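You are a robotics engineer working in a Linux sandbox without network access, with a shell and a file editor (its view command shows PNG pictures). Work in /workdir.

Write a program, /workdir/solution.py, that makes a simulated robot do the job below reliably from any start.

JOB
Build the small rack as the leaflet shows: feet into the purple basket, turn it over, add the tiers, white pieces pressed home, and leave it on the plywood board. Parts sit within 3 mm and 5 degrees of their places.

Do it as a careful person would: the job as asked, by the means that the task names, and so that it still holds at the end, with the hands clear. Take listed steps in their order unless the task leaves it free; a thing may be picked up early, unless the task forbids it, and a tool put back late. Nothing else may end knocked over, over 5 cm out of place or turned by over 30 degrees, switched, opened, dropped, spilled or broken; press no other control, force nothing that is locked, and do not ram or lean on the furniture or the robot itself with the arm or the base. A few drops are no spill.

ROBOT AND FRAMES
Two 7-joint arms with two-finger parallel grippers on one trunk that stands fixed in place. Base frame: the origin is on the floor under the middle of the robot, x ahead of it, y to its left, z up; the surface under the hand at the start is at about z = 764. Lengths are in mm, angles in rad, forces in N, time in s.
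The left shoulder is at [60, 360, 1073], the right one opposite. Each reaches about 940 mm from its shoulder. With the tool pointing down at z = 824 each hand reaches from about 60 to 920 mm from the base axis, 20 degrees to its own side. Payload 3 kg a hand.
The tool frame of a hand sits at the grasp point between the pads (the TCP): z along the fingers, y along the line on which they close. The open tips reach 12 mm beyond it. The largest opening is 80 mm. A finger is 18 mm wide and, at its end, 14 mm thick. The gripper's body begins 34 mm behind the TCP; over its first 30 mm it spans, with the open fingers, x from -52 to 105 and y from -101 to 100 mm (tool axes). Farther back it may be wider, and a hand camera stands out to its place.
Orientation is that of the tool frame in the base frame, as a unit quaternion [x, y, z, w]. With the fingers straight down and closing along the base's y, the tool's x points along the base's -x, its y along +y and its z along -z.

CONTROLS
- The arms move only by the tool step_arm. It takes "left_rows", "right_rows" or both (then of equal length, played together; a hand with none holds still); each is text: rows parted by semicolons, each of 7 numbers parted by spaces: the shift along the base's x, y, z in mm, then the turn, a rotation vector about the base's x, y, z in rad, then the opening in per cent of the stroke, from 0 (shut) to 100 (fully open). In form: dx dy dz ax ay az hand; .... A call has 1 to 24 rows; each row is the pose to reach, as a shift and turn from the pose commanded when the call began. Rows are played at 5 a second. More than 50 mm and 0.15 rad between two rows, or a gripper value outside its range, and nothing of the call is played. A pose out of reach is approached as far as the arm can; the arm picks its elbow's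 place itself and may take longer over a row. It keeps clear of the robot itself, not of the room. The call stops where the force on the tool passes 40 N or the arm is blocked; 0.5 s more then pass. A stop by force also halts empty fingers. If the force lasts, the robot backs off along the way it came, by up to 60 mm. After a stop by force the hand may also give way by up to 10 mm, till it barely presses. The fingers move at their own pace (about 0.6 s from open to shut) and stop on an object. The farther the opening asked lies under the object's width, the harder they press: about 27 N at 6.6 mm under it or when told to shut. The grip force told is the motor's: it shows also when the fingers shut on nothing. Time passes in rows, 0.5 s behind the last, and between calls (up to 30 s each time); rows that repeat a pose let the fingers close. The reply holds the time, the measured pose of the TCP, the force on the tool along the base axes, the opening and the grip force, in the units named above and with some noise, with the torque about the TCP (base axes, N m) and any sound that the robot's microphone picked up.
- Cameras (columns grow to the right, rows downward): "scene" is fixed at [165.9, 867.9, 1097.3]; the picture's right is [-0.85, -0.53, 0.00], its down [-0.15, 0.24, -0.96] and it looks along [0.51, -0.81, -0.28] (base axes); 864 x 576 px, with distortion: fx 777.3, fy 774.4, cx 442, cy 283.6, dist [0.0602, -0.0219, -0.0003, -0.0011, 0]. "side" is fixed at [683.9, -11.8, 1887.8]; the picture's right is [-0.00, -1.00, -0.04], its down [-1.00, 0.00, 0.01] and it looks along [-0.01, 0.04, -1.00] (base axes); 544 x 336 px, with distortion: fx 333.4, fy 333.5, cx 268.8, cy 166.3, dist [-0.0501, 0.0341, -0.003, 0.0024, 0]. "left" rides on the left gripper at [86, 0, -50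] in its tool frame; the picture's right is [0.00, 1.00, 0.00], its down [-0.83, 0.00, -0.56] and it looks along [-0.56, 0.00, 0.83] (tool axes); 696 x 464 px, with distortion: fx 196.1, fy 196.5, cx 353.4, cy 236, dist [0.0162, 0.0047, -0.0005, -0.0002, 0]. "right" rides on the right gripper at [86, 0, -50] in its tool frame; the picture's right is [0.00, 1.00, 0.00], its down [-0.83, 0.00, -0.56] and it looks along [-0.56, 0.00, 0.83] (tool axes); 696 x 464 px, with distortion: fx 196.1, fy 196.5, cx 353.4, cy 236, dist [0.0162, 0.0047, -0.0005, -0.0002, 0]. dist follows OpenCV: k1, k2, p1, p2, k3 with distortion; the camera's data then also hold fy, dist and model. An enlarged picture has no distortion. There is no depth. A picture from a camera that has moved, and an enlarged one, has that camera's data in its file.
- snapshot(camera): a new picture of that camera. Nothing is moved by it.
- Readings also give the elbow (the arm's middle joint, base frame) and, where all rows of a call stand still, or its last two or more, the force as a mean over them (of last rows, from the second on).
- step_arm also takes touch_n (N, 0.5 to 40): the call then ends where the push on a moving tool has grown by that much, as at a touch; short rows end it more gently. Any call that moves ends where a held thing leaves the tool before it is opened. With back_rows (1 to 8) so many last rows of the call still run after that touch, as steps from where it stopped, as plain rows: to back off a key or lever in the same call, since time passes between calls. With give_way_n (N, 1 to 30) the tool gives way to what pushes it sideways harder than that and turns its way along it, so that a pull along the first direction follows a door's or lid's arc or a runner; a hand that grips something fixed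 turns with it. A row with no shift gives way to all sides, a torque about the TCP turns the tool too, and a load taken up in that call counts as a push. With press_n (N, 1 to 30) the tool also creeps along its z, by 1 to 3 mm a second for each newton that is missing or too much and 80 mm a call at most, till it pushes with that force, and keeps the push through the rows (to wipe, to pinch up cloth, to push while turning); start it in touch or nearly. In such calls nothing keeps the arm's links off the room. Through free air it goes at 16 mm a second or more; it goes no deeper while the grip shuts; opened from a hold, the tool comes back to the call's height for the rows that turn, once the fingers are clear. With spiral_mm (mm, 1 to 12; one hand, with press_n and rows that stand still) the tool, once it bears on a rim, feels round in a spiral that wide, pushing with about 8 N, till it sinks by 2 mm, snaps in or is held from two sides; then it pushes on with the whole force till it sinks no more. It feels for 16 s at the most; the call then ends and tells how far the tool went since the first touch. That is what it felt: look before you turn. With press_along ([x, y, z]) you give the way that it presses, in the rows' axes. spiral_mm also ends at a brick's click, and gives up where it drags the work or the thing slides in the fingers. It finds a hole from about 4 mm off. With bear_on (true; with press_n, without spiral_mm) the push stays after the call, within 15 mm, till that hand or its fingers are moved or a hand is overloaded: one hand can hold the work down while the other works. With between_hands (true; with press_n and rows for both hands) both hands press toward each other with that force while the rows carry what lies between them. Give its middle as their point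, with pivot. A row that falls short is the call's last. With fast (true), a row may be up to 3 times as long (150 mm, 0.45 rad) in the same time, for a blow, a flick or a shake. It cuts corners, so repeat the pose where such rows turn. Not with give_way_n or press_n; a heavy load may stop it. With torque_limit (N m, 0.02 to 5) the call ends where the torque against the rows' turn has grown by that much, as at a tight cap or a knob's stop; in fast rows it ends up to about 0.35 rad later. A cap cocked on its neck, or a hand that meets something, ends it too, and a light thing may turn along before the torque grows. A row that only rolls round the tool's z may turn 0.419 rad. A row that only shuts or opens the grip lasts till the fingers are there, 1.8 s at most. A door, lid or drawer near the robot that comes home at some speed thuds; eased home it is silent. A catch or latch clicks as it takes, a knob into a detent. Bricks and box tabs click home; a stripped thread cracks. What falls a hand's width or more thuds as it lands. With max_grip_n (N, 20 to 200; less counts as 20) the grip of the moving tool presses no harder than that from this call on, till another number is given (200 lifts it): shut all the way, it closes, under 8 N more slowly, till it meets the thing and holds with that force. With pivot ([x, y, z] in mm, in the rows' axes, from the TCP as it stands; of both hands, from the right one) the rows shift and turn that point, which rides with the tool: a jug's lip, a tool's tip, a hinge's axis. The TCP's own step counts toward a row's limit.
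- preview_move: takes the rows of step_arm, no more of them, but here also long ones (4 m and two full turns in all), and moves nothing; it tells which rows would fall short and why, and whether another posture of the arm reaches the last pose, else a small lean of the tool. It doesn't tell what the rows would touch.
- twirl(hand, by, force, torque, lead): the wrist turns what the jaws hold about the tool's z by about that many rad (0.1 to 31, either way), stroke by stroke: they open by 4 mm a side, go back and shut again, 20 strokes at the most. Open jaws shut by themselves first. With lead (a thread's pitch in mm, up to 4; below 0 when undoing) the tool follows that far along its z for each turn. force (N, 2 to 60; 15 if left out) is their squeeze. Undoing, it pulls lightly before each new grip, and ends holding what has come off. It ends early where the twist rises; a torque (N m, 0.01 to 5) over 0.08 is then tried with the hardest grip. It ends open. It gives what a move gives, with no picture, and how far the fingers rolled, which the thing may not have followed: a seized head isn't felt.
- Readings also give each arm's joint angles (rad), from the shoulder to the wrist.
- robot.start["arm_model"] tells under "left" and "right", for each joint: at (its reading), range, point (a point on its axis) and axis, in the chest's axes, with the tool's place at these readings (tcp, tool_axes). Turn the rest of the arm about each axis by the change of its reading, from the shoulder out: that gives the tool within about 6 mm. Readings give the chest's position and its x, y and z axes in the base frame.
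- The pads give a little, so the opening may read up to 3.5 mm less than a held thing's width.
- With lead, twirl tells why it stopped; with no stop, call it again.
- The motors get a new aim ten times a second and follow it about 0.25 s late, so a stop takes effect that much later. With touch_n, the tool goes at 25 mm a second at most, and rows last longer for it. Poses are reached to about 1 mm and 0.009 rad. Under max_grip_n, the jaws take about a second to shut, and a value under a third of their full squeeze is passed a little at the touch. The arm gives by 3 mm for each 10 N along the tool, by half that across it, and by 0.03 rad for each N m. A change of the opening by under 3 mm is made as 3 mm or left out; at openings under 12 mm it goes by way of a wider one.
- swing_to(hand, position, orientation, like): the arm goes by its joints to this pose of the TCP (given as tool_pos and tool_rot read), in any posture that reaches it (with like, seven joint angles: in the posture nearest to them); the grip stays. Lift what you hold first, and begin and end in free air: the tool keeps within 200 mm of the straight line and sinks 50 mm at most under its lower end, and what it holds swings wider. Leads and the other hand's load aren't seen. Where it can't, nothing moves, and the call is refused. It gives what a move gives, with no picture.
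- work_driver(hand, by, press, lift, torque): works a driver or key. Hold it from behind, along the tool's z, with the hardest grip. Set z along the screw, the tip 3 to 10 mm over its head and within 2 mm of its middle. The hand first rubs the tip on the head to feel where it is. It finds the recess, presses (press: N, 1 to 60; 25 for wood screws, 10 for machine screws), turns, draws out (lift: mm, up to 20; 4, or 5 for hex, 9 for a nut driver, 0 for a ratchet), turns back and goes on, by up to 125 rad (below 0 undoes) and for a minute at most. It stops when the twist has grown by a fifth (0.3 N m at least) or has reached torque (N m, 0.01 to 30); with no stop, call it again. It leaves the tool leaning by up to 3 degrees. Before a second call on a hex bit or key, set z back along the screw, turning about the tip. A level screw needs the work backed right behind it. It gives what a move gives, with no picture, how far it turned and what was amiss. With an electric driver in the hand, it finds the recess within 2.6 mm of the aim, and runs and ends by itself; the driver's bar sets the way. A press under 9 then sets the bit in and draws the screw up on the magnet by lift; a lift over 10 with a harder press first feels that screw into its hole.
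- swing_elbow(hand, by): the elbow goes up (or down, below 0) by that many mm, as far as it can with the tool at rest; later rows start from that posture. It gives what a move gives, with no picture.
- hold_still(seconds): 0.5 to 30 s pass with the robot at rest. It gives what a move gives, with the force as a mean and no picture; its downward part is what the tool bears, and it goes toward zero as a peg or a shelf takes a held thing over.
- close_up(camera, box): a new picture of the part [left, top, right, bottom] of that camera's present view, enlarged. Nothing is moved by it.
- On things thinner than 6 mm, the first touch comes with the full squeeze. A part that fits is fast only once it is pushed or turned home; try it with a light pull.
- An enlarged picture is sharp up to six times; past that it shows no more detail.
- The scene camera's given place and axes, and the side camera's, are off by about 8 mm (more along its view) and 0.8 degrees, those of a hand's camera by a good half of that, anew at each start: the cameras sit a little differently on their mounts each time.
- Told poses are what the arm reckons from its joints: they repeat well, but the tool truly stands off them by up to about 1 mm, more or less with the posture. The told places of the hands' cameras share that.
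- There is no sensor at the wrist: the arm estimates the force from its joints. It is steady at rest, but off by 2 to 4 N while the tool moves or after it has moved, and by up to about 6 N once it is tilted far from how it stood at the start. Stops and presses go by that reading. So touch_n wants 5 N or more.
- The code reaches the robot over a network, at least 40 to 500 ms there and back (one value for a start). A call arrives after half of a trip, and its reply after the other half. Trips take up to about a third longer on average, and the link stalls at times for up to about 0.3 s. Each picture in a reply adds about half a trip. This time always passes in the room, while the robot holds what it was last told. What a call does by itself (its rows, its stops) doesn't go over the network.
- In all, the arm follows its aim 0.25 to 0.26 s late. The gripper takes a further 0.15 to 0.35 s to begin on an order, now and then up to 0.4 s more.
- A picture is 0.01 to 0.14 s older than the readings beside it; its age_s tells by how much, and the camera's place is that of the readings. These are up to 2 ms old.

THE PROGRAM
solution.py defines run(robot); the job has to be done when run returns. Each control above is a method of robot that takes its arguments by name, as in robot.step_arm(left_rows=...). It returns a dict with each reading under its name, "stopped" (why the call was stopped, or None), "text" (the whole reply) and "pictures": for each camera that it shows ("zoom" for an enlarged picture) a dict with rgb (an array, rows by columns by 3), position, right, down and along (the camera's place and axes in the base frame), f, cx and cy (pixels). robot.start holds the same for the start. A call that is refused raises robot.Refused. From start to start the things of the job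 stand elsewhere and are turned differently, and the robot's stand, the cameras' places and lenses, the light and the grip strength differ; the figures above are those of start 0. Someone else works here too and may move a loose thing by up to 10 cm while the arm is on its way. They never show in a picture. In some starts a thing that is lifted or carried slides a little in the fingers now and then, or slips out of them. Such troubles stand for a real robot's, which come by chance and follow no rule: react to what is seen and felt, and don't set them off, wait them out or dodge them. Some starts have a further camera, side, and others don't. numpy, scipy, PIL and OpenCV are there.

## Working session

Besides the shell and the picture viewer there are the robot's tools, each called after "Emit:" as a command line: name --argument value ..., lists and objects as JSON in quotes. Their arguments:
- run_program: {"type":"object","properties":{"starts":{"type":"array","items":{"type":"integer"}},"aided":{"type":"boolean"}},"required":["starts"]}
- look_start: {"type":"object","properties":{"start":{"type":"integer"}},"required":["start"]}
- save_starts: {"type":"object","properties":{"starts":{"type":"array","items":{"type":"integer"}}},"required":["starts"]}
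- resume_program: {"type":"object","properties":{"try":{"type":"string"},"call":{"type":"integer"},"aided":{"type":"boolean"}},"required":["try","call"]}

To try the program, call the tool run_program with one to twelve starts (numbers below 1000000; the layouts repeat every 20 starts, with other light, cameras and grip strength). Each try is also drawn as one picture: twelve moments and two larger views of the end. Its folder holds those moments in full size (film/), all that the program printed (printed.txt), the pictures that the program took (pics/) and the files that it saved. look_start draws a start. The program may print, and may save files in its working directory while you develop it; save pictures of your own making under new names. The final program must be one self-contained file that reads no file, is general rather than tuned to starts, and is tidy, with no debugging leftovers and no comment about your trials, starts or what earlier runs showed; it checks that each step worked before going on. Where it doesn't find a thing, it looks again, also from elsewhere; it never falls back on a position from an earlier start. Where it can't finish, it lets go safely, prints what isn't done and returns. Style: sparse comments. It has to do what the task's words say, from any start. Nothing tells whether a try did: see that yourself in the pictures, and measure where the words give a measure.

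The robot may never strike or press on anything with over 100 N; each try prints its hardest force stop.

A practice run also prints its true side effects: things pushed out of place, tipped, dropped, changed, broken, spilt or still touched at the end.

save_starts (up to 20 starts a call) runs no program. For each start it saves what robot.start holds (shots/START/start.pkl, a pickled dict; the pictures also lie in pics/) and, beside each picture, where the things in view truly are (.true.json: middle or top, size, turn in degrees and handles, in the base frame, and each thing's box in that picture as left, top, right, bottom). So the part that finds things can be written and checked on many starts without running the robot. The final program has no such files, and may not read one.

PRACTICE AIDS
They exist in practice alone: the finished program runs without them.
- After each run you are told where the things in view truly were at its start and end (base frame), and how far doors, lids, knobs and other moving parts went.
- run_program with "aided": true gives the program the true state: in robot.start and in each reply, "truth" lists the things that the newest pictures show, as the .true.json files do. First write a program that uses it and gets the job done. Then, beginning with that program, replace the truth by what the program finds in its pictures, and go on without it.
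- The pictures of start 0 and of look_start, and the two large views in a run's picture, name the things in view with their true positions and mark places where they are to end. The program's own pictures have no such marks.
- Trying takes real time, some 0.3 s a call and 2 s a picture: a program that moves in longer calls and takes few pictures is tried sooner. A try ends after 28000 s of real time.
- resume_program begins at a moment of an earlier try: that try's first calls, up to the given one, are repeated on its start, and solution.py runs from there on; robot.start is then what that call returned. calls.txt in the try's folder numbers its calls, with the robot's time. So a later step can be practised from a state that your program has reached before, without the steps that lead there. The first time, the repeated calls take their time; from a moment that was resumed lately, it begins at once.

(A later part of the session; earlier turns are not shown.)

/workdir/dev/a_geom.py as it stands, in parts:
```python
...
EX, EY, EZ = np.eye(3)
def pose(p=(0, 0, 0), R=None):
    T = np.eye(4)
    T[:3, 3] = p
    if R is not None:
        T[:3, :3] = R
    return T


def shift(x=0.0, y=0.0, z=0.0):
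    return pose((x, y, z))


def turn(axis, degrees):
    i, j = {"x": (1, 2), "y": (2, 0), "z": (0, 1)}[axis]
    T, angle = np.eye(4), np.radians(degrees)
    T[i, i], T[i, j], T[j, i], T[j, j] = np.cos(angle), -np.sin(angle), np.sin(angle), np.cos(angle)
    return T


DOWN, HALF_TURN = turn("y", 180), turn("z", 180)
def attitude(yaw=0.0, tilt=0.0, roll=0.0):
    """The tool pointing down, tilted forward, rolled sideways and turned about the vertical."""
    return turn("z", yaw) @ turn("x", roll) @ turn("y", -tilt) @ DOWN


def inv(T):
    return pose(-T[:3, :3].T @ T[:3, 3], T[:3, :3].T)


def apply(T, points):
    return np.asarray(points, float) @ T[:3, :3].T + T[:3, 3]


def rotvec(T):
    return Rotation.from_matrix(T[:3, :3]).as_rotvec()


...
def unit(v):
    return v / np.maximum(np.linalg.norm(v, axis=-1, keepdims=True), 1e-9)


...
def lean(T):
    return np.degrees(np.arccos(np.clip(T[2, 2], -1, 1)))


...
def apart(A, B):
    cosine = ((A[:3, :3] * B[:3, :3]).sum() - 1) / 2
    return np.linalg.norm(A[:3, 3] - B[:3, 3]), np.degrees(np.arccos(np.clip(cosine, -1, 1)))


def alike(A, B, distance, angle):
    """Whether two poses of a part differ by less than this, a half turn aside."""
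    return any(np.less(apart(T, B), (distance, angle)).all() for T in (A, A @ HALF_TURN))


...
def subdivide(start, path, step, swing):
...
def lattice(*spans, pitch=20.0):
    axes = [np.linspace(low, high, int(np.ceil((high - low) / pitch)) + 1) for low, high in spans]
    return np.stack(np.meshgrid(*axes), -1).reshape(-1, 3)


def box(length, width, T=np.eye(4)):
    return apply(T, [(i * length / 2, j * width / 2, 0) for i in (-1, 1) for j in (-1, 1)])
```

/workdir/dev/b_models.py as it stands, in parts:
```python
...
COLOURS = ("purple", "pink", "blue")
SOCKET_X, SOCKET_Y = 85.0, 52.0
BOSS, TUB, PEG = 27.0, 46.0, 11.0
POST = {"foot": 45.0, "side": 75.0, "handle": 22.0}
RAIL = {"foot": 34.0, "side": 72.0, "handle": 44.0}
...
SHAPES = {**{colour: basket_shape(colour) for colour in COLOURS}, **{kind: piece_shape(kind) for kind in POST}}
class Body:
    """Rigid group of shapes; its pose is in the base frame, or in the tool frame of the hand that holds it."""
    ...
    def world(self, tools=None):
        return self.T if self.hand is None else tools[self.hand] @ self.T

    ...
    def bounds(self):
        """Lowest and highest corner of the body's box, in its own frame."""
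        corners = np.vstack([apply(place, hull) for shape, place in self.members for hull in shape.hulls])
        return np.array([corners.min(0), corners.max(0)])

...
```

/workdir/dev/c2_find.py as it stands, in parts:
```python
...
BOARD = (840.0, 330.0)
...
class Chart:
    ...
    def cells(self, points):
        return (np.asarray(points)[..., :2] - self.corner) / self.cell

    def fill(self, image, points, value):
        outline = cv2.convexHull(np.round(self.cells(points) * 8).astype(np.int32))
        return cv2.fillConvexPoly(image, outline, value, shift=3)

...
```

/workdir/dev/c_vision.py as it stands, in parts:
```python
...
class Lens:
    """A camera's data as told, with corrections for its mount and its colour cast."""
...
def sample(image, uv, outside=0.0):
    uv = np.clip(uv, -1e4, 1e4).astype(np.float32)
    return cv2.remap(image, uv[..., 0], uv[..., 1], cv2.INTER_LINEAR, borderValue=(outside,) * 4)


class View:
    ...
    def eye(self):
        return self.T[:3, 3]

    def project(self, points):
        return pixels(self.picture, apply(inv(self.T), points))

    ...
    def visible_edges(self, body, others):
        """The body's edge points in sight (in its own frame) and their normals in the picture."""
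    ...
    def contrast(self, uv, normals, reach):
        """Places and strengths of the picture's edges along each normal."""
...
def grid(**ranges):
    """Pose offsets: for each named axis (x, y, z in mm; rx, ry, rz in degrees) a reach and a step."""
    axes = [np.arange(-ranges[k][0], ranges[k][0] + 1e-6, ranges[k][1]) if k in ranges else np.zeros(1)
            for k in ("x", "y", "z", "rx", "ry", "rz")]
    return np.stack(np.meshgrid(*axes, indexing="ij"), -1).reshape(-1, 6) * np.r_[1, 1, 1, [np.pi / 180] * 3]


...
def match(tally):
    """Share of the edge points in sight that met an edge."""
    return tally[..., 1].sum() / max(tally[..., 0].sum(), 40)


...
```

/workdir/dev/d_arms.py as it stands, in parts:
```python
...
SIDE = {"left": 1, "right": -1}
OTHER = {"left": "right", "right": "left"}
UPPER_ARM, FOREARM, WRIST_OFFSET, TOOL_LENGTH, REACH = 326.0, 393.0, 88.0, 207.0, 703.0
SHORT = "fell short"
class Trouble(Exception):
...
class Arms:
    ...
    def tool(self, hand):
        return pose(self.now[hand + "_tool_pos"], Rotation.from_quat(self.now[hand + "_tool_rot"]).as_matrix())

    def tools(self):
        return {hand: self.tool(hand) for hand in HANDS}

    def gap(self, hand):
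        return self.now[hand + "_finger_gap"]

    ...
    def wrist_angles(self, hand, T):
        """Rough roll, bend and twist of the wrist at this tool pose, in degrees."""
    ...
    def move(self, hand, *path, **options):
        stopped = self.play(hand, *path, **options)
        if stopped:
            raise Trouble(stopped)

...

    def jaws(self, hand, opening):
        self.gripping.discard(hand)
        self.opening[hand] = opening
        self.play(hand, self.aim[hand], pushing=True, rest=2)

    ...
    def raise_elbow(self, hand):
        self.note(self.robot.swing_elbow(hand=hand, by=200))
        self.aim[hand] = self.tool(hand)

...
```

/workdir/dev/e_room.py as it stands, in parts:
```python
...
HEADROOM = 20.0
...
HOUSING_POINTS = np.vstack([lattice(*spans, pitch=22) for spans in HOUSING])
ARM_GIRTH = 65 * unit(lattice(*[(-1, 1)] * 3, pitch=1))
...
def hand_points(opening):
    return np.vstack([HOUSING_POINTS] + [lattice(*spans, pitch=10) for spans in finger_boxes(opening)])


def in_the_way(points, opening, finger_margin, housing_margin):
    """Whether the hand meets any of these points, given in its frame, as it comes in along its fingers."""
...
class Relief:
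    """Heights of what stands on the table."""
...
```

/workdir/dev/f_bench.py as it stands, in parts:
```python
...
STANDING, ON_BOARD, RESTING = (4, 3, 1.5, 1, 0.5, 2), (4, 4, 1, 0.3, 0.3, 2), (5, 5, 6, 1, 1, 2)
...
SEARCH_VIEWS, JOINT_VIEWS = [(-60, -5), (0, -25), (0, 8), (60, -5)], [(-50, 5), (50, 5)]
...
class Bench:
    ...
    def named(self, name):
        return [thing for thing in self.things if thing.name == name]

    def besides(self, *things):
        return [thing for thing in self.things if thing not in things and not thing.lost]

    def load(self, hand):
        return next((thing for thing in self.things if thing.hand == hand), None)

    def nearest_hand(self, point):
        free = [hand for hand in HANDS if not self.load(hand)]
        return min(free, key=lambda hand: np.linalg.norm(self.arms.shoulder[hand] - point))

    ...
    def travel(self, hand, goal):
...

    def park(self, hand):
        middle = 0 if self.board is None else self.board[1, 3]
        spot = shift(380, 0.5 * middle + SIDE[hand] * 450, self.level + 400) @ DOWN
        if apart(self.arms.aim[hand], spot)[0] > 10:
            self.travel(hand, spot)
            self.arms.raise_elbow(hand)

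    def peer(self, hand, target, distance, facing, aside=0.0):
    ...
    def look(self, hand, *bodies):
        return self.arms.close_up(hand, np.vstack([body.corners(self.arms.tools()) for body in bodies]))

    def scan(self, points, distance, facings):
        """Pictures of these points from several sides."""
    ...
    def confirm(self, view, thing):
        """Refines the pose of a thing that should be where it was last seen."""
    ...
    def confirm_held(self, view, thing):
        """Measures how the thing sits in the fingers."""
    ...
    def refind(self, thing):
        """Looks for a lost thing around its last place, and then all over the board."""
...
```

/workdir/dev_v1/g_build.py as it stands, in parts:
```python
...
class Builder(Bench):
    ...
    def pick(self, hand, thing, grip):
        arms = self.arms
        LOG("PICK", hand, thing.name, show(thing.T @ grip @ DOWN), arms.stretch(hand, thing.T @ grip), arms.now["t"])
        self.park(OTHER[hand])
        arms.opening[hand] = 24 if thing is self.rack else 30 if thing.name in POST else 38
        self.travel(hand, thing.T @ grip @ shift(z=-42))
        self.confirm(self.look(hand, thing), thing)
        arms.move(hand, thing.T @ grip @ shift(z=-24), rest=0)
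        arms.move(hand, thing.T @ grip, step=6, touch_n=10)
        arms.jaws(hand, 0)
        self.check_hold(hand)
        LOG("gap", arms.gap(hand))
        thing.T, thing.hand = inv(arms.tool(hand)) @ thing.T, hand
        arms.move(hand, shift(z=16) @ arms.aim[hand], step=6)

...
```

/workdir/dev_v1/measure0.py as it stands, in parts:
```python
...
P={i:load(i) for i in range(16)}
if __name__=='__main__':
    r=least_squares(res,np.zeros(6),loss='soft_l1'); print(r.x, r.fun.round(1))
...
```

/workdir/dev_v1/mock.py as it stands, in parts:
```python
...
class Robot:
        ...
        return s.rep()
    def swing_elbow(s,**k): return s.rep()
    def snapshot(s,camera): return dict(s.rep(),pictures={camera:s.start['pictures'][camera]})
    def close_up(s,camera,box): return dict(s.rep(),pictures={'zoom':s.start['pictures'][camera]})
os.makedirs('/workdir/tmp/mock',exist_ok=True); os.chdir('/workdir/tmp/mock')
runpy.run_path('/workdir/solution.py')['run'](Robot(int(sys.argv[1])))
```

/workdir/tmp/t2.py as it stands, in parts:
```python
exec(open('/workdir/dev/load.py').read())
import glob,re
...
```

```bash
cd /workdir/dev; cat > g_handle.py <<'EOF'


# ---------------------------------------------------------------- taking, passing on and putting down

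STANCE = BOSS + POST["foot"]
HANDOVER = 200.0
Way = namedtuple("Way", "cost hand grip opening")


def cheapest(options, default=None):
    return min((option for option in options if option[0] < np.inf), key=lambda option: option[0], default=default)


def hands_apart(between, opening, other_opening):
    """The least gap between two hands at this relative pose, and as either of them backs off."""
    tree, points = cKDTree(hand_points(opening)), hand_points(other_opening)
    poses = [between] + [T for back in (40, 80) for T in (between @ shift(z=-back), shift(z=back) @ between)]
    return min(tree.query(apply(T, points), distance_upper_bound=60)[0].min() for T in poses)


class Handler(Bench):
    def __init__(self, robot):
        super().__init__(robot)
        self.attempt, self.failed = [], []

    def effort(self, hand, T, rise=0.0, clearance=None):
        """How awkward this tool pose is, with room to rise from it; infinite where it can't be taken."""
        strain = max(self.arms.strain(hand, shift(z=z) @ T) for z in {0.0, rise})
        failures = sum(hand == other and np.less(apart(T, F), (12, 20)).all() for other, F in self.failed)
        if strain == np.inf or failures > 1 or (clearance and clearance(T) < 3):
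            return np.inf
        return strain + 30 * failures

    def placing(self, thing, target):
        """Function that tells the effort of bringing the thing to the target by a grip, and which way round."""
        relief = self.relief(6, thing)

        def best(hand, grip):
            clearance, turns = self.clearance(hand, relief, HOUSING_POINTS), (np.eye(4), HALF_TURN) * grip.seats
            return cheapest([(self.effort(hand, target @ T @ grip.T, 50, clearance), T) for T in turns], (np.inf, None))
        return best

    def ways_to_take(self, thing):
        """Each way in which a hand can get at the thing from above."""
        own, ground, relief = thing.cloud(), Relief(self.ground, [], 2), self.relief(6)
        near = np.vstack([body.cloud() for body in self.besides(thing)] + [np.zeros((0, 3))])
        near = near[np.linalg.norm(near[:, :2] - thing.middle()[:2], axis=1) < 300]
        ways = []
        for grip in thing.grips():
            T = thing.T @ grip.T
            if lean(T @ DOWN) > 50:
                continue
            around, itself = apply(inv(T), near), apply(inv(T), own)
            for spare in (24, 16, 9) if not in_the_way(around, grip.width, 0, 4) else ():
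                opening = min(grip.width + spare, 80)
                if not (in_the_way(around, opening, 2, 4) or in_the_way(itself, opening, 1, 3)
                        or ground.clearance(apply(T, hand_points(opening))) < 1.5):
                    for hand in HANDS:
                        effort = self.effort(hand, T, 110, self.clearance(hand, relief, -TOOL_LENGTH * EZ + ARM_GIRTH))
                        ways.append(Way(grip.cost + effort + 24 - spare + 0.2 * lean(T @ DOWN), hand, grip, opening))
                    break
        return [way for way in ways if way.cost < np.inf]

    def meeting_pose(self, giver, between, load):
        """The effort and the giver's tool pose at which the hands best meet with this relative pose."""
        taker, relief = OTHER[giver], self.relief(16)
        hubs = apply(between, -TOOL_LENGTH * EZ) + TOOL_LENGTH * EZ
        facing = pose(R=Rotation.align_vectors(-SIDE[giver] * EY, unit(hubs))[0].as_matrix())
        stops = [(giver, np.eye(4)), (taker, between), (taker, between @ shift(z=-130)), (giver, shift(z=-90))]

        def effort(W):
            total = 0.0
            for hand, T in stops:
                total += self.effort(hand, W @ T) / 2 if total < np.inf else 0
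            return total + 0.1 * W[2, 3] + 0.3 * np.linalg.norm(W[:2, :3] @ load.mean(0))

        def lifted(W):
            heights = [self.clearance(hand, relief, hand_points(60))(W @ T) for hand, T in stops]
            return shift(z=max(0.0, HEADROOM + 10 - min(heights + [relief.clearance(apply(W, load))]))) @ W

        turns = [turn("z", yaw) @ turn("x", pitch) @ turn("y", roll) @ facing
                 for yaw, pitch, roll in product((0, -20, 20), (0, -20, 20), range(0, 360, 30))]
        spots = [shift(self.board[0, 3] - back, self.board[1, 3] - aside, self.level + 260)
                 for back in (100, 200) for aside in (0, 100, 200)]
        turns.sort(key=lambda T: effort(shift(520, 50, self.level + 300) @ T))
        poses = [lifted(spot @ T) for spot in spots for T in turns[:6]]
        return cheapest([(effort(W), W) for W in poses], (np.inf, None))

    def handover(self, thing, ways, target):
        """The best of these ways to hold the thing for passing it on: effort, way, taker's grip, giver's pose."""
        placing, cloud = self.placing(thing, target), apply(inv(thing.T), thing.cloud())
        grips = [grip for grip in thing.grips()
                 if grip.seats and not in_the_way(apply(inv(grip.T), cloud), grip.width + 24, 1, 3)]
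        onward = {hand: [(grip.cost + placing(OTHER[hand], grip)[0], grip) for grip in grips] for hand in HANDS}
        pairs = [(way.cost + cost, way, grip) for way in ways for cost, grip in onward[way.hand] if cost < np.inf]
        options = []
        for cost, way, grip in sorted(pairs, key=lambda pair: pair[0]):
            between = inv(way.grip.T) @ grip.T
            gap = hands_apart(between, way.grip.width + 16, grip.width + 24)
            if gap > LEAST_GAP and len(options) < 16:
                effort, W = self.meeting_pose(way.hand, between, apply(inv(way.grip.T), lattice(*thing.bounds().T)))
                options.append((cost + effort + 3 * max(0.0, 40 - gap), way, grip, W))
            if len(options) == 16:
                break
        return cheapest(options)

    def best_way(self, thing, target):
        ways, placing = self.ways_to_take(thing), self.placing(thing, target)
        option = (cheapest((way.cost + placing(way.hand, way.grip)[0], way) for way in ways)
                  or self.handover(thing, ways, target) or cheapest((way.cost, way) for way in ways))
        if not option:
            raise Trouble("no hand can get at the %s part" % thing.name)
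        return option[1]

    def close_in(self, hand, T):
        """Brings the open fingers round a thing, stopping at a touch, and shuts them."""
        self.arms.move(hand, T @ shift(z=-24), rest=0)
        stopped = self.arms.play(hand, T, step=6, touch_n=10)
        if stopped and apart(T, self.arms.tool(hand))[0] > 4:
            raise Trouble(stopped)
        self.arms.grip(hand)
        LOG("gap", self.arms.gap(hand))

    def pick(self, thing, way):
        arms, hand, grip = self.arms, way.hand, way.grip
        LOG("PICK", hand, thing.name, show(thing.T @ grip.T @ DOWN), show(grip.T), grip[1:], way.opening, way.cost, arms.now["t"])
        self.attempt = [(hand, thing.T @ grip.T)]
        self.park(OTHER[hand])
        arms.opening[hand] = way.opening
        clearance = self.clearance(hand, self.relief(4))
        back = next((back for back in (42, 80, 120) if clearance(thing.T @ grip.T @ shift(z=-back)) > 0), 160)
        self.travel(hand, thing.T @ grip.T @ shift(z=-back))
        if back > 42:
            arms.move(hand, thing.T @ grip.T @ shift(z=-42), step=15)
        self.confirm(self.look(hand, thing), thing)
        self.close_in(hand, thing.T @ grip.T)
        thing.T, thing.hand, thing.grip = inv(arms.tool(hand)) @ thing.T, hand, grip
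        arms.move(hand, shift(z=16) @ arms.aim[hand], step=6)
        if thing.fallen or not grip.seats:
            arms.move(hand, shift(z=40) @ arms.aim[hand], step=15)
            self.confirm_held(self.look(hand, thing), thing)
        thing.fallen = thing.jammed = False

    def hand_over(self, thing, grip, meeting):
        arms, giver, taker = self.arms, thing.hand, OTHER[thing.hand]
        LOG("HAND OVER", giver, thing.name, show(meeting), show(meeting @ thing.T @ grip.T), show(grip.T), arms.now["t"])
        self.attempt = [(giver, meeting), (taker, meeting @ thing.T @ grip.T)]
        self.park(taker)
        self.travel(giver, meeting)
        arms.opening[taker] = grip.width + 24
        self.travel(taker, thing.world(arms.tools()) @ grip.T @ shift(z=-130))
        self.confirm_held(self.look(taker, thing), thing)
        arms.move(taker, thing.world(arms.tools()) @ grip.T @ shift(z=-40), step=25)
        self.confirm_held(self.look(taker, thing), thing)
        self.close_in(taker, thing.world(arms.tools()) @ grip.T)
        opening = thing.grip.width + 16
        thing.T, thing.hand, thing.grip = inv(arms.tool(taker)) @ thing.world(arms.tools()), taker, grip
        arms.jaws(giver, opening)
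        arms.move(giver, arms.aim[giver] @ shift(z=-90), step=25)
        self.park(giver)

    def let_go(self, thing):
        arms, hand = self.arms, thing.hand
        thing.T, thing.hand = arms.tool(hand) @ thing.T, None
        arms.jaws(hand, thing.grip.width + 13)
        arms.move(hand, arms.aim[hand] @ shift(z=-42), step=15)

    def room(self, thing):
        """Function that tells how wide the free band of board is around the thing at a pose."""
        chart, outline = Relief.chart, lattice(*thing.bounds().T[:2], (0, 0))
        free = chart.fill(np.zeros(chart.shape, np.uint8), box(*BOARD, self.board), 1)
        free[self.relief(8, thing).heights > self.level + 4] = 0
        band = chart.cell * cv2.distanceTransform(free, cv2.DIST_L2, 3)
        return lambda T: sample(band, chart.cells(apply(T, outline))[None]).min()

    def free_spot(self, thing, hands):
        """A roomy place on the board, handy for these hands, as the thing's pose there."""
        room, others = self.room(thing), np.array([body.T[:2, 3] for body in self.besides(thing)] + [(0, 0)])

        def cost(T):
            stretch = max(self.arms.stretch(hand, pose(T[:3, 3] + 350 * EZ) @ DOWN) for hand in hands)
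            return stretch - 20 * min(room(T), 22) - 1.5 * min(np.linalg.norm(others - T[:2, 3], axis=1).min(), 230)
        spots = lattice(*[(60 - size / 2, size / 2 - 60) for size in BOARD], (0, 0), pitch=10)
        return min((pose(spot) @ turn("z", 90) for spot in apply(self.board, spots)), key=cost)

    def set_down(self, thing, rest):
        """Lowers the held thing to this pose till it bears on the board, and lets go."""
        arms, hand = self.arms, thing.hand
        self.attempt = [(hand, rest @ inv(thing.T))]
        self.travel(hand, shift(z=50) @ rest @ inv(thing.T))
        if not thing.lost:
            self.confirm_held(self.look(hand, thing), thing)
            arms.move(hand, shift(z=8) @ rest @ inv(thing.T), step=20)
        stopped = arms.play(hand, shift(z=-6) @ rest @ inv(thing.T), step=2, touch_n=5)
        LOG("set down", stopped, show(arms.tool(hand) @ thing.T))
        if stopped and SHORT in stopped:
            raise Trouble(stopped)
        self.let_go(thing)
        thing.T = rest

    def set_aside(self, thing):
        """Lays the held thing on a free spot, as low as it can lie in this grip."""
        hand, spot, options = thing.hand, self.free_spot(thing, [thing.hand]), []
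        self.park(OTHER[hand])
        for angles in product((0, -90, 90), range(-40, 41, 10), range(-20, 21, 10)):
            T = attitude(*angles)
            corners, middle = thing.corners({hand: T}), thing.middle({hand: T})
            T = shift(*spot[:2, 3] - middle[:2], self.level - corners[:, 2].min()) @ T
            clearance = self.clearance(hand, self.relief(6), HOUSING_POINTS) if not options else options[0][2]
            options.append((self.effort(hand, T, 50, clearance) + 3 * (middle[2] - corners[:, 2].min()), T, clearance))
        option = cheapest(options)
        if not option:
            raise Trouble("there is no place to put the %s part" % thing.name)
        LOG("SET ASIDE", thing.name, show(option[1] @ thing.T))
        self.set_down(thing, option[1] @ thing.T)
        thing.lost = True

    def recover(self):
        """Takes stock after a trouble: notes what has left the hands, and draws the empty ones back."""
        arms = self.arms
        self.failed += self.attempt
        arms.pause()
        for hand in HANDS:
            thing = self.load(hand)
            if thing and hand not in arms.gripping:
                thing.T, thing.hand, thing.lost = arms.tool(hand) @ thing.T, None, True
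                LOG("DROPPED", thing.name, show(thing.T), arms.heard)
        for hand in HANDS:
            if not self.load(hand) and apart(arms.aim[hand], self.parking(hand))[0] > 10:
                arms.jaws(hand, max(arms.opening[hand], arms.gap(hand) + 12 * (hand in arms.gripping)))
                arms.play(hand, arms.aim[hand] @ shift(z=-45), step=15)
EOF
cat > h_build.py <<'EOF'


# ---------------------------------------------------------------- building the rack

TIER = POST["side"] + BOSS
SEATED = (2, 2, 4, 3, 3, 1)
MOST_ACTIONS, MOST_TROUBLES = 90, 12


def end_places(z, flipped=False):
    return [shift(end * SOCKET_X, 0, z) @ turn("x", 180 * flipped) @ turn("z", -90) for end in (1, -1)]


# The leaflet's stages: what goes onto the purple basket, and where in that basket's frame.
STAGES = [("foot", end_places(-BOSS, True)), ("side", end_places(0)), ("pink", [shift(z=TIER)]),
          ("side", end_places(TIER)), ("blue", [shift(z=2 * TIER)]), ("handle", end_places(2 * TIER))]
Step = namedtuple("Step", "stage name place")
STEPS = [Step(stage, name, place) for stage, (name, places) in enumerate(STAGES) for place in places]


class Builder(Handler):
    def __init__(self, robot):
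        super().__init__(robot)
        self.rack, self.todo = None, list(STEPS)

    def due(self):
        return [step for step in self.todo if step.stage == self.todo[0].stage]

    def choose(self):
        """The step to do next and its part; the parts of a kind are shared out over all their places."""
        steps = [step for step in self.todo if step.name == self.todo[0].name]
        parts, due = self.named(steps[0].name), len(self.due())
        costs = np.zeros((len(steps), len(parts)))
        for j, part in enumerate(parts):
            ways = self.ways_to_take(part)
            for i, step in enumerate(steps):
                placing = self.placing(part, self.rack.T @ step.place)
                costs[i, j] = min([way.cost + min(placing(way.hand, way.grip)[0], HANDOVER) for way in ways] + [1e4])
                costs[i, j] += 1e4 * (i < due and not ways) - 1e3 * (i < due and part.fallen)
        i, j = min((pair for pair in zip(*linear_sum_assignment(costs)) if pair[0] < due), key=costs.__getitem__)
        LOG("choose", costs.round().tolist(), i, j)
        return steps[i], parts[j]

    def push(self, hand, home, limit):
        """Pushes down towards this tool pose till it snaps home or resists; returns the height that is left."""
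        arms = self.arms
        arms.heard, idle = "", arms.force(hand)[2]
        arms.move(hand, shift(z=9) @ home, step=2.5, pushing=True)
        for _ in range(16):
            off, force = arms.tool(hand)[:3, 3] - home[:3, 3], arms.force(hand)[2] - idle
            LOG("  push", off.round(1), arms.force(hand).round(0), arms.heard)
            snapped = "snap" in arms.heard and off[2] < 1 and force > 12
            if snapped or off[2] < -4 or force > (limit if off[2] < 8.5 else 10):
                break
            down = np.clip((limit + 1.5 - force) * 0.55, 1, 4)
            if arms.play(hand, shift(*-0.8 * off[:2], -down) @ arms.aim[hand], step=2, pushing=True):
                break
        arms.play(hand, arms.tool(hand), step=8, pushing=True)
        return off[2]

    def seat(self, thing, place):
        """Sets the held thing into this place on the rack."""
        arms, rack, hand = self.arms, self.rack, thing.hand

        def home():
            return rack.T @ place @ inv(thing.T)

        LOG("SEAT", hand, thing.name, show(home() @ DOWN), arms.stretch(hand, home()), arms.now["t"])
        self.attempt = [(hand, home())]
        self.park(OTHER[hand])
        # A basket hides the rack from the hand's camera unless it is held to one side.
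        is_basket = thing.name in COLOURS
        aside = is_basket * 65 * unit(rack.T[:2, 3] - home()[:2, 3])
        below = Body(rack.name, rack.T @ shift(z=max(place[2, 3] - TIER * is_basket, 0)))
        self.travel(hand, shift(*aside, 45 + 8 * is_basket) @ home())
        for first, height in ((True, 17), (False, 14)):
            view = self.look(hand, thing, below)
            self.confirm_held(view, thing)
            if first or not is_basket:
                self.confirm(view, rack)
            if first and is_basket:
                arms.move(hand, shift(z=48) @ home(), step=25, rest=0)
            arms.move(hand, shift(z=height) @ home(), step=12)
        if self.push(hand, home(), 10 if is_basket else 32) > 8:
            arms.move(hand, shift(z=30) @ arms.aim[hand], step=10)
            raise Trouble("the %s part did not go into its place" % thing.name)
        self.let_go(thing)

    def misfit(self, part, place):
        """The part's pegs or sockets, and how far each is seen to stand off its place on the rack."""
        rack = self.rack
        whole = Body(rack.name, rack.T, rack.members + [(SHAPES[part.name], place)])
        below = Body(rack.name, rack.T @ shift(z=max(place[2, 3] - TIER * (part.name in COLOURS), 0)))
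        views = self.scan(np.vstack([part.corners(), below.corners()]), 200, JOINT_VIEWS)
        locate(views, whole, self.besides(rack, part), grid(x=(8, 1.6), y=(8, 1.6), rz=(4, 2)), ON_BOARD)
        rack.T, part.T = whole.T, whole.T @ place
        locate(views, part, self.things, grid(z=(10, 2), ry=(4, 2), rx=(3, 3)), SEATED)
        tally = fit(views, [part, rack], [SEATED, ON_BOARD], self.things)
        LOG("misfit", part.name, show(inv(rack.T @ place) @ part.T), match(tally[0]), match(tally[1]), show(rack.T), views[0].name)
        DRAW(views[0], [part, rack], self.things, "misfit")
        part.lost, rack.lost = match(tally[0]) < 0.55, match(tally[1]) < 0.55
        if part.lost or rack.lost:
            raise Trouble("the %s part is not seen in its place" % part.name)
        joints = box(2 * SOCKET_Y, 0) if part.name in POST else box(2 * SOCKET_X, 2 * SOCKET_Y)
        return joints, apply(inv(rack.T @ place) @ part.T, joints) - joints

    def press(self, spot):
        """Presses with shut fingers on this spot, a pose with its x along a rail or rim; returns the height left."""
        arms, relief = self.arms, self.relief(6)
        poses = [spot @ shift(z=12 + 0.1 * tilt) @ attitude(yaw, tilt) for yaw in (0, 180) for tilt in (-20, 0, 20)]
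        option = cheapest((self.effort(hand, T, 40, self.clearance(hand, relief, HOUSING_POINTS)) + lean(T @ DOWN), hand, T)
                          for hand in HANDS for T in poses)
        if not option:
            raise Trouble("no hand can press there")
        _, hand, home = option
        LOG("PRESS", hand, show(home @ DOWN))
        self.park(OTHER[hand])
        arms.opening[hand] = 0
        self.travel(hand, shift(z=25) @ home)
        left = self.push(hand, home, 34)
        arms.move(hand, shift(z=40) @ home, step=15)
        return left

    def secure(self, part, step):
        """Sees that a part in its place is home, pressing it further if need be, and counts it to the rack."""
        tolerance = 1.8
        for last in (False, False, True):
            joints, off = self.misfit(part, step.place)
            heights, aside = off[:, 2], np.linalg.norm(off[:, :2], axis=1).max()
            if heights.max() < tolerance and aside < 2.5:
                break
            missed = heights.max() > PEG - 1 or aside > 5
            if missed or last:
                part.jammed = missed or part.name in COLOURS
                raise Trouble("the %s part is not home" % part.name)
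            high, place = joints[heights.argmax(), 0], self.rack.T @ step.place
            if part.name in COLOURS:
                self.press(place @ shift(x=high) @ turn("z", 90))
            elif self.press(place @ shift(0.4 * high * (part.name != "handle"), 0, RAIL[part.name])) < 1:
                tolerance = 3.0
        self.things.remove(part)
        self.rack.members.append((SHAPES[part.name], step.place))
        self.todo = [other for other in self.todo if other is not step]

    def stands(self):
        T = self.rack.T
        return not self.rack.hand and lean(T) < 3 and abs(T[2, 3] - self.level - STANCE) < 5

    def well_placed(self):
        top = pose(self.rack.T[:3, 3] + 280 * EZ) @ DOWN
        handy = min(self.arms.stretch(hand, top) for hand in HANDS) < REACH - 20
        return self.stands() and handy and self.room(self.rack)(self.rack.T) > 0

    def target(self, thing):
        if thing is self.rack:
            return shift(z=STANCE) @ self.free_spot(thing, HANDS)
        return self.rack.T @ thing.step.place

    def deliver(self, thing):
        """Brings the held thing to its place, or to the other hand where this one can't."""
        target, grip = self.target(thing), thing.grip._replace(T=inv(thing.T))
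        effort, way_round = self.placing(thing, target)(thing.hand, grip)
        if effort < np.inf and thing is self.rack:
            self.set_down(thing, target @ way_round)
            self.confirm(self.look(self.nearest_hand(thing.middle()) if False else self.last_hand, thing), thing)
        elif effort < np.inf:
            self.seat(thing, thing.step.place @ way_round)
        elif option := self.handover(thing, [Way(0, thing.hand, grip, 0)], target):
            self.hand_over(thing, *option[2:])
        else:
            self.set_aside(thing)

    def advance(self):
        """Does the next thing that the state of the work calls for."""
        rack, self.attempt = self.rack, []
        held = next((thing for thing in self.things if thing.hand), None)
        lost = next((thing for thing in self.things if thing.lost), None)
        placed = [(part, step) for step in self.due() for part in self.named(step.name)
                  if not part.jammed and alike(part.T, rack.T @ step.place, 10, 12)]
        if held and held.lost:
            self.set_aside(held)
        elif lost:
            self.refind(lost)
        elif held:
            self.deliver(held)
        elif placed:
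            self.secure(*placed[0])
        elif len(rack.members) == 3 and not self.well_placed():
            self.pick(rack, self.best_way(rack, self.target(rack)))
        elif len(rack.members) > 3 and not self.stands():
            raise Trouble("the rack does not stand")
        else:
            step, part = self.choose()
            part.step = step
            self.pick(part, self.best_way(part, self.target(part)))

    def build(self):
        self.survey()
        self.rack, troubles, upset = self.named("purple")[0], 0, False
        for _ in range(MOST_ACTIONS):
            if not self.todo or troubles > MOST_TROUBLES:
                break
            try:
                if upset:
                    self.recover()
                upset = False
                self.advance()
            except (Trouble, self.arms.robot.Refused) as trouble:
                print("Trouble: %s" % trouble)
                LOG("TROUBLE", trouble, self.arms.heard)
                troubles, upset = troubles + 1, True

    def wind_up(self):
        """Leaves the hands empty and clear."""
        for _ in range(3):
            try:
                if self.todo:
                    self.recover()
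                for thing in self.things:
                    if thing.hand:
                        thing.lost = True
                        self.set_aside(thing)
                for hand in HANDS:
                    self.park(hand)
                return
            except (Trouble, self.arms.robot.Refused) as trouble:
                print("Trouble: %s" % trouble)

    def report(self):
        if self.todo:
            return "Not done, still to be fitted: " + ", ".join(step.name for step in self.todo)
        corners = apply(inv(self.board) @ self.rack.T, box(2 * SOCKET_X, 2 * SOCKET_Y))
        if not (self.stands() and np.all(np.abs(corners[:, :2]) < np.divide(BOARD, 2))):
            return "Not done: the rack is built, but does not stand on the board."
        return "The rack is built and stands on the board."


def run(robot):
    builder = Builder(robot)
    STATE(builder)
    try:
        builder.build()
    except (Trouble, robot.Refused) as trouble:
        print("Trouble: %s" % trouble)
    builder.wind_up()
    print(builder.report())
    LOG("end", builder.arms.now["t"], round(time.time() - T00))
EOF
mv g_build.py old/g_build_v1.py
python - <<'EOF'
s=open('/workdir/dev/h_build.py').read()
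s=s.replace('''            self.confirm(self.look(self.nearest_hand(thing.middle()) if False else self.last_hand, thing), thing)
''','''            self.confirm(self.look(hand, thing), thing)
''').replace('''        target, grip = self.target(thing), thing.grip._replace(T=inv(thing.T))
        effort, way_round = self.placing(thing, target)(thing.hand, grip)''','''        hand, target, grip = thing.hand, self.target(thing), thing.grip._replace(T=inv(thing.T))
        effort, way_round = self.placing(thing, target)(hand, grip)''').replace("[Way(0, thing.hand, grip, 0)]","[Way(0, hand, grip, 0)]")
open('/workdir/dev/h_build.py','w').write(s)
s=open('/workdir/dev/g_handle.py').read()
s=s.replace('''HANDOVER = 200.0
''','''HANDOVER, LEAST_GAP = 200.0, 18.0
''')
s=s.replace('''        hand, spot, options = thing.hand, self.free_spot(thing, [thing.hand]), []
        self.park(OTHER[hand])
''','''        hand, spot, options = thing.hand, self.free_spot(thing, [thing.hand]), []
        clearance = self.clearance(hand, self.relief(6), HOUSING_POINTS)
        self.park(OTHER[hand])
''').replace('''            clearance = self.clearance(hand, self.relief(6), HOUSING_POINTS) if not options else options[0][2]
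''','').replace("corners[:, 2].min()), T, clearance))","corners[:, 2].min()), T))")
s=s.replace("if gap > LEAST_GAP and len(options) < 16:","if gap > LEAST_GAP:")
open('/workdir/dev/g_handle.py','w').write(s)
s=open('/workdir/dev/f_bench.py').read()
s=s.replace('''    def park(self, hand):
        middle = 0 if self.board is None else self.board[1, 3]
        spot = shift(380, 0.5 * middle + SIDE[hand] * 450, self.level + 400) @ DOWN
        if apart(self.arms.aim[hand], spot)[0] > 10:
            self.travel(hand, spot)
            self.arms.raise_elbow(hand)
''','''    def parking(self, hand):
        middle = 0 if self.board is None else self.board[1, 3]
        return shift(380, 0.5 * middle + SIDE[hand] * 450, self.level + 400) @ DOWN

    def parked(self, hand):
        return apart(self.arms.aim[hand], self.parking(hand))[0] < 15

    def park(self, hand):
        if not self.parked(hand):
            self.travel(hand, self.parking(hand))
            self.arms.raise_elbow(hand)
''')
open('/workdir/dev/f_bench.py','w').write(s)
s=open('/workdir/dev/g_handle.py').read()
s=s.replace("apart(arms.aim[hand], self.parking(hand))[0] > 10","not self.parked(hand)")
open('/workdir/dev/g_handle.py','w').write(s)
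s=open('/workdir/dev/d_arms.py').read()
s=s.replace('''    def jaws(self''','''    def pause(self):
        """Waits for things to settle, and notes which hands still hold something."""
        self.note(self.robot.hold_still(seconds=1.5))
        self.aim = self.tools()
        self.gripping = {hand for hand in self.gripping if self.gap(hand) > 1.5}

    def jaws(self''')
open('/workdir/dev/d_arms.py','w').write(s)
EOF
cat > dbg.py <<'EOF'


def overlay(view,bodies,others=(),scale=1.5):
    im=cv2.resize(view.picture['rgb'][...,::-1],None,fx=scale,fy=scale,interpolation=cv2.INTER_CUBIC)
    for b in bodies:
        pts,n=view.visible_edges(b,list(bodies)+list(others))
        if len(pts)==0: continue
        uv=view.project(apply(b.world(view.tools),pts)); pl,st=view.contrast(uv,n,3)
        ok=((np.abs(pl)<1.3)&(st>0.15)).any(1)
        for a,g in zip(uv,ok): cv2.circle(im,tuple(int(v) for v in ((a+.5)*scale-.5)*16),int(13*scale),(0,255,0) if g else (0,0,255),-1,cv2.LINE_AA,4)
    return im
def show(T):
    e=Rotation.from_matrix(T[:3,:3]).as_euler('ZYX',degrees=True)
    return '[%.1f %.1f %.1f | %.1f %.1f %.1f]'%(*T[:3,3],*e)
import pickle,time,os,warnings
warnings.filterwarnings('ignore',message='Gimbal')
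NV=[0]; T00=time.time(); LOGF=[]; KEPT={}; BUILDER=[]; LAST=[None]
def LOG(*a):
    if not LOGF: LOGF.append(open('log.txt','w',buffering=1))
    print(*[round(float(x),2) if isinstance(x,(float,np.floating)) else x for x in a],file=LOGF[0])
_note=Arms.note
def note(s,r):
    LAST[0]=r; return _note(s,r)
Arms.note=note
def TRACE(a,h):
    r=LAST[0]
    extra=[l for l in r['text'].split('\n') if l and not l.startswith(('left_','right_','chest','t:','left joints','right joints'))]
    e=a.tool(h)[:3,3]-a.aim[h][:3,3]; an=np.degrees(rotvec(a.tool(h)@inv(a.aim[h])))
    LOG('      #%d t%.0f %s p%s e%s a%s F%s gap%.1f st%.0f w%s q%s'%(a.robot._n-1,r['t'],h[0],np.round(r[h+'_tool_pos']),e.round(1),an.round(1),np.round(r[h+'_contact_force']),r[h+'_finger_gap'],a.stretch(h,a.tool(h)),a.wrist_angles(h,a.tool(h)).round(),np.round(np.degrees(r[h+'_joint angles']))),'EXTRA %s'%extra if extra else '')
_view_of=Arms.view_of
def view_of(s,cam,pic):
    v=_view_of(s,cam,pic)
    NV[0]+=1; v.name='v%03d_%s'%(NV[0],cam)
    things=[(b.name,b.T,b.hand,[([k for k in SHAPES if SHAPES[k] is q][0],p) for q,p in b.members],b.lost) for b in BUILDER[0].things] if BUILDER else []
    pickle.dump(dict(picture=v.picture,tools=v.tools,gaps={h:s.gap(h) for h in HANDS},cam=cam,fix=v.lens.fix,gains=v.lens.gains,things=things,board=BUILDER[0].board if BUILDER else None,truth=(LAST[0] or {}).get('truth')),open(v.name+'.pkl','wb'))
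    return v
Arms.view_of=view_of
def DRAW(v,bodies,others=(),tag=''):
    cv2.imwrite(v.name+'_'+tag+'.jpg',overlay(v,bodies,others,1.25))
def STATE(b): BUILDER[:]=[b]
np.set_printoptions(suppress=True,linewidth=200)
EOF
cat > load.py <<'EOF'
import pickle,sys,json,glob,os
for f in ('a_geom','b_shapes','b_models','c_vision','c2_find','c3_fallen','d_arms','e_room','f_bench','g_handle','h_build','dbg'):
    exec(compile(open('/workdir/dev/%s.py'%f).read(),f+'.py','exec'))
Arms.view_of=_view_of
def loadview(path,lens=None):
    d=pickle.load(open(path,'rb'))
    if lens is None:
        lens=Lens(d['picture']); lens.fix=d['fix']; lens.gains=d.get('gains',lens.gains)
    v=View(d['picture'],lens,d['tools'],d['gaps']); v.name=os.path.basename(path)[:-4]; v.cam=d['cam']; v.board=d.get('board'); v.truth=d.get('truth')
    v.things=[]
    for n,T,h,m,*lost in d.get('things',[]):
        col=iter(COLOURS if n=='purple' else [n])
        b=Body(n,T,[(SHAPES[next(col) if k=='basket' else k],p) for k,p in m]); b.hand=h; b.lost=bool(lost and lost[0]); v.things.append(b)
    return v
class FakeRobot:
    def __init__(s,n): s.start=pickle.load(open('/workdir/shots/%d/start.pkl'%n,'rb'))
BOARDS={0:(685,60),1:(585,110),2:(635,210),3:(635,160),5:(635,160),6:(635,160),9:(635,160),4:(585,210),8:(585,210),7:(535,260),10:(735,210),11:(585,60),12:(685,210),18:(685,210),13:(635,110),14:(585,160),15:(585,160),16:(735,110),17:(685,160),19:(685,160)}
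def true_bodies(n):
    x,y=BOARDS[n%20]
    d=[Body('purple',shift(x+20,y,772)@turn('z',90)@turn('x',180)),Body('pink',shift(x-88,y+275,818)@turn('z',90)),Body('blue',shift(x-88,y-275,818)@turn('z',90))]
    for k,dy in (('foot',175),('handle',235),('side',295),('side',355)):
        for s in (1,-1): d.append(Body(k,shift(x+80,y+dy*s,784)))
    return d
def start_views(n):
    r=FakeRobot(n); a=Arms(r)
    return a,{c:a.view_of(c,p) for c,p in r.start['pictures'].items()}
EOF
cat > dry.py <<'EOF'
# kinematic dry run: perception is replaced by the true layout
exec(open('/workdir/dev/load.py').read())
exec(open('/workdir/dev/mock.py').read().split("os.makedirs")[0])
os.makedirs('/workdir/tmp/mock',exist_ok=True); os.chdir('/workdir/tmp/mock')
def DRAW(*a): pass
def locate(*a,**k): return 1.0
def fit(v,b,*a,**k): return np.ones((len(b),len(v),2))*100
WORST=[0]; PICKS=[]
_play=Arms.play
def play(s,h,*p,**k):
    WORST[0]=max(WORST[0],max(s.stretch(h,T) for T in subdivide(s.aim[h],list(p),20,5)))
    s.robot.now[h+'_finger_gap']=max(5,s.opening[h])
    return _play(s,h,*p,**k)
Arms.play=play
Arms.close_up=lambda s,c,p: type('V',(),dict(name=''))()
_pick=Builder.pick
def pick(s,t,w):
    PICKS.append('%s%s%+d/%d'%(w.hand[0].upper(),t.name[:2],t.T[1,3]-s.board[1,3],lean(t.T@w.grip.T@DOWN))); _pick(s,t,w)
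Builder.pick=pick
_ho=Builder.hand_over
def ho(s,t,g,W):
    a=t.hand; b=OTHER[a]; V=W@t.T@g.T
    PICKS.append('<HO %s z%s w%s | z%s w%s>'%(W[:3,3].round(),W[:3,2].round(1),s.arms.wrist_angles(a,W).round(),V[:3,2].round(1),s.arms.wrist_angles(b,V).round())); _ho(s,t,g,W)
Builder.hand_over=ho
def survey(s):
    s.board=shift(*BOARDS[n],772)@turn('z',90); s.things=true_bodies(n)
    s.ground=Relief.ground(s.board,s.things[3:])
Builder.survey=survey
if __name__=='__main__':
  for n in map(int,sys.argv[1:]):
    WORST[0]=0; PICKS.clear(); b=Builder(Robot(n)); t=time.time()
    b.build(); b.wind_up()
    print(n,BOARDS[n],b.report()[:17],'site',(b.rack.T[:2,3]-BOARDS[n]).round(),'worst %.0f'%WORST[0],' '.join(PICKS),'t%.0f'%(time.time()-t))
EOF
sed -i 's/    def swing_elbow(s,\*\*k): return s.rep()/&\n    def hold_still(s,**k): return s.rep()/' mock.py
echo 'cd /workdir/dev; cat a_geom.py b_shapes.py b_models.py c_vision.py c2_find.py c3_fallen.py d_arms.py e_room.py f_bench.py g_handle.py h_build.py dbg.py $1 > ../solution.py; python -m py_compile ../solution.py' > ../mk.sh
timeout 550 python dry.py 0 2>&1 | tail -20
```

```text
0 (685, 60) The rack is built site [-85. -40.] worst 660 Lfo+175/0 Rfo-175/0 Lpu+0/0 <HO [ 485.   60. 1032.] z[-0.2 -1.   0.1] w[-98.  94. -62.] | z[-0.   1.  -0.2] w[102.  67.  30.]> Lsi+295/0 Rsi-295/0 Lpi+275/8 Lsi+355/0 Rsi-355/0 Rbl-275/8 Lha+235/0 Rha-235/0 t8
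```

```bash
cd /workdir/dev; timeout 550 python dry.py 1 2 3 4 7 10 11 12 13 14 16 17 2>&1 | tail -20; grep -c -E "unwound|short" ../tmp/mock/log.txt
```

```text
1 (585, 110) The rack is built site [-75. -40.] worst 587 Lfo+175/0 Rfo-175/0 Lpu+0/0 <HO [ 385.   10. 1032.] z[-0.2 -0.9  0.2] w[-106.   94.  -34.] | z[ 0.1  1.  -0.2] w[104.  64.  57.]> Lsi+295/0 Rsi-355/0 Lpi+275/8 Lsi+355/0 Rsi-295/0 Rbl-275/8 Lha+235/0 Rha-235/0 t8
2 (635, 210) The rack is built site [-75. -30.] worst 650 Lfo+175/0 Lfo-175/0 Lpu+0/0 <HO [ 435.   10. 1032.] z[-0.2 -1.   0.1] w[-106.   87.  -63.] | z[-0.   1.  -0.2] w[99. 70. 30.]> Lsi+295/0 Rsi-355/0 Lpi+275/8 Lsi+355/0 Rsi-295/0 Lbl-275/8 Lha+235/0 Rha-235/0 t8
3 (635, 160) The rack is built site [-75. -30.] worst 668 Lfo+175/0 Lfo-175/0 Lpu+0/0 <HO [ 435.   60. 1032.] z[-0.2 -1.   0.1] w[-99.  92. -62.] | z[-0.   1.  -0.2] w[105.  65.  28.]> Lsi+295/0 Rsi-295/0 Lpi+275/8 Lsi+355/0 Rsi-355/0 Rbl-275/8 Lha+235/0 Rha-235/0 t8
4 (585, 210) The rack is built site [-75. -40.] worst 610 Lfo+175/0 Lfo-175/0 Lpu+0/0 <HO [ 385.   10. 1032.] z[-0.2 -0.9  0.2] w[-106.   94.  -34.] | z[ 0.1  1.  -0.2] w[104.  64.  57.]> Lsi+295/0 Rsi-355/0 Lpi+275/8 Lsi+355/0 Rsi-295/0 Lbl-275/8 Lha+235/0 Rha-235/0 t8
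7 (535, 260) The rack is built site [-75. -30.] worst 630 Lfo+175/0 Lfo-175/0 Lpu+0/0 <HO [ 435.   60. 1032.] z[-0.2 -1.   0.1] w[-99.  92. -62.] | z[-0.   1.  -0.2] w[105.  65.  29.]> Lsi+295/0 Lsi+355/0 Lpi+275/8 Lsi-295/0 Lsi-355/0 Lbl-275/8 Lha+235/0 Rha-235/0 t9
10 (735, 210) The rack is built site [-75. -30.] worst 676 Lfo+175/0 Lfo-175/21 Lpu+0/0 <HO [ 535.   10. 1032.] z[-0.2 -1.   0.1] w[-102.   90.  -62.] | z[-0.   1.  -0.2] w[95. 72. 33.]> Lsi+295/7 Rsi-355/14 Lpi+275/8 Lsi+355/14 Rsi-295/14 Lbl-275/8 Lha+235/7 Rha-235/28 t8
11 (585, 60) The rack is built site [-85. -40.] worst 567 Lfo+175/0 Rfo-175/0 Lpu+0/0 <HO [ 385.   60. 1032.] z[-0.2 -0.9  0.2] w[-100.   99.  -33.] | z[ 0.1  1.  -0.2] w[111.  60.  56.]> Lsi+295/0 Rsi-355/0 Lpi+275/8 Lsi+355/0 Rsi-295/0 Rbl-275/8 Lha+235/0 Rha-235/0 t8
12 (685, 210) The rack is built site [-75. -40.] worst 673 Lfo+175/0 Lfo-175/7 Lpu+0/0 <HO [ 485.   10. 1032.] z[-0.2 -1.   0.1] w[-103.   89.  -63.] | z[-0.   1.  -0.2] w[97. 71. 30.]> Lsi+295/0 Rsi-355/0 Lpi+275/8 Lsi+355/0 Rsi-295/7 Lbl-275/8 Lha+235/0 Rha-235/7 t8
13 (635, 110) The rack is built site [-75. -30.] worst 632 Lfo+175/0 Rfo-175/0 Lpu+0/0 <HO [ 435.   10. 1032.] z[-0.2 -1.   0.1] w[-106.   87.  -63.] | z[-0.   1.  -0.2] w[99. 70. 30.]> Lsi+295/0 Rsi-355/0 Lpi+275/8 Lsi+355/0 Rsi-295/0 Rbl-275/8 Lha+235/0 Rha-235/0 t8
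14 (585, 160) The rack is built site [-85. -40.] worst 626 Lfo+175/0 Lfo-175/0 Lpu+0/0 <HO [ 385.   60. 1032.] z[-0.2 -0.9  0.2] w[-100.   99.  -33.] | z[ 0.1  1.  -0.2] w[111.  60.  56.]> Lsi+355/0 Rsi-295/0 Lpi+275/8 Lsi+295/0 Rsi-355/0 Rbl-275/8 Lha+235/0 Rha-235/0 t8
16 (735, 110) The rack is built site [-75. -30.] worst 673 Lfo+175/7 Rfo-175/21 Lpu+0/0 <HO [ 535.   10. 1032.] z[-0.2 -1.   0.1] w[-102.   90.  -62.] | z[-0.   1.  -0.2] w[95. 72. 33.]> Lsi+295/7 Rsi-355/7 Lpi+275/8 Lsi+355/7 Rsi-295/7 Rbl-275/8 Lha+235/0 Rha-235/14 t8
17 (685, 160) The rack is built site [-85. -40.] worst 672 Lfo+175/0 Lfo-175/14 Lpu+0/0 <HO [ 485.   60. 1032.] z[-0.2 -1.   0.1] w[-98.  94. -62.] | z[-0.   1.  -0.2] w[102.  67.  30.]> Lsi+295/0 Rsi-355/0 Lpi+275/8 Lsi+355/0 Rsi-295/0 Rbl-275/8 Lha+235/0 Rha-235/7 t8
5
```

```bash
cd /workdir/dev; sed -i 's/for back in (100, 200) for aside/for back in (50, 130) for aside/' g_handle.py; timeout 550 python dry.py 7 10 11 2>&1 | tail -20; sh ../mk.sh
```

```text
7 (535, 260) The rack is built site [-75. -30.] worst 630 Lfo+175/0 Lfo-175/0 Lpu+0/0 <HO [ 405.   60. 1032.] z[-0.2 -0.9  0.2] w[-99. 100. -33.] | z[ 0.1  1.  -0.2] w[110.  61.  56.]> Lsi+295/0 Lsi+355/0 Lpi+275/8 Lsi-295/0 Lsi-355/0 Lbl-275/8 Lha+235/0 Rha-235/0 t9
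10 (735, 210) The rack is built site [-75. -30.] worst 676 Lfo+175/0 Lfo-175/21 Lpu+0/0 <HO [ 605.   10. 1032.] z[-0.5 -0.9  0.1] w[-83. 106. -62.] | z[ 0.3  0.9 -0.2] w[116.  57.  26.]> Lsi+295/7 Rsi-355/14 Lpi+275/8 Lsi+355/14 Rsi-295/14 Lbl-275/8 Lha+235/7 Rha-235/28 t8
11 (585, 60) The rack is built site [-85. -40.] worst 567 Lfo+175/0 Rfo-175/0 Lpu+0/0 <HO [ 455.   60. 1032.] z[-0.2 -1.   0.1] w[-99.  93. -62.] | z[-0.   1.  -0.2] w[104.  66.  29.]> Lsi+295/0 Rsi-355/0 Lpi+275/8 Lsi+355/0 Rsi-295/0 Rbl-275/8 Lha+235/0 Rha-235/0 t9
```

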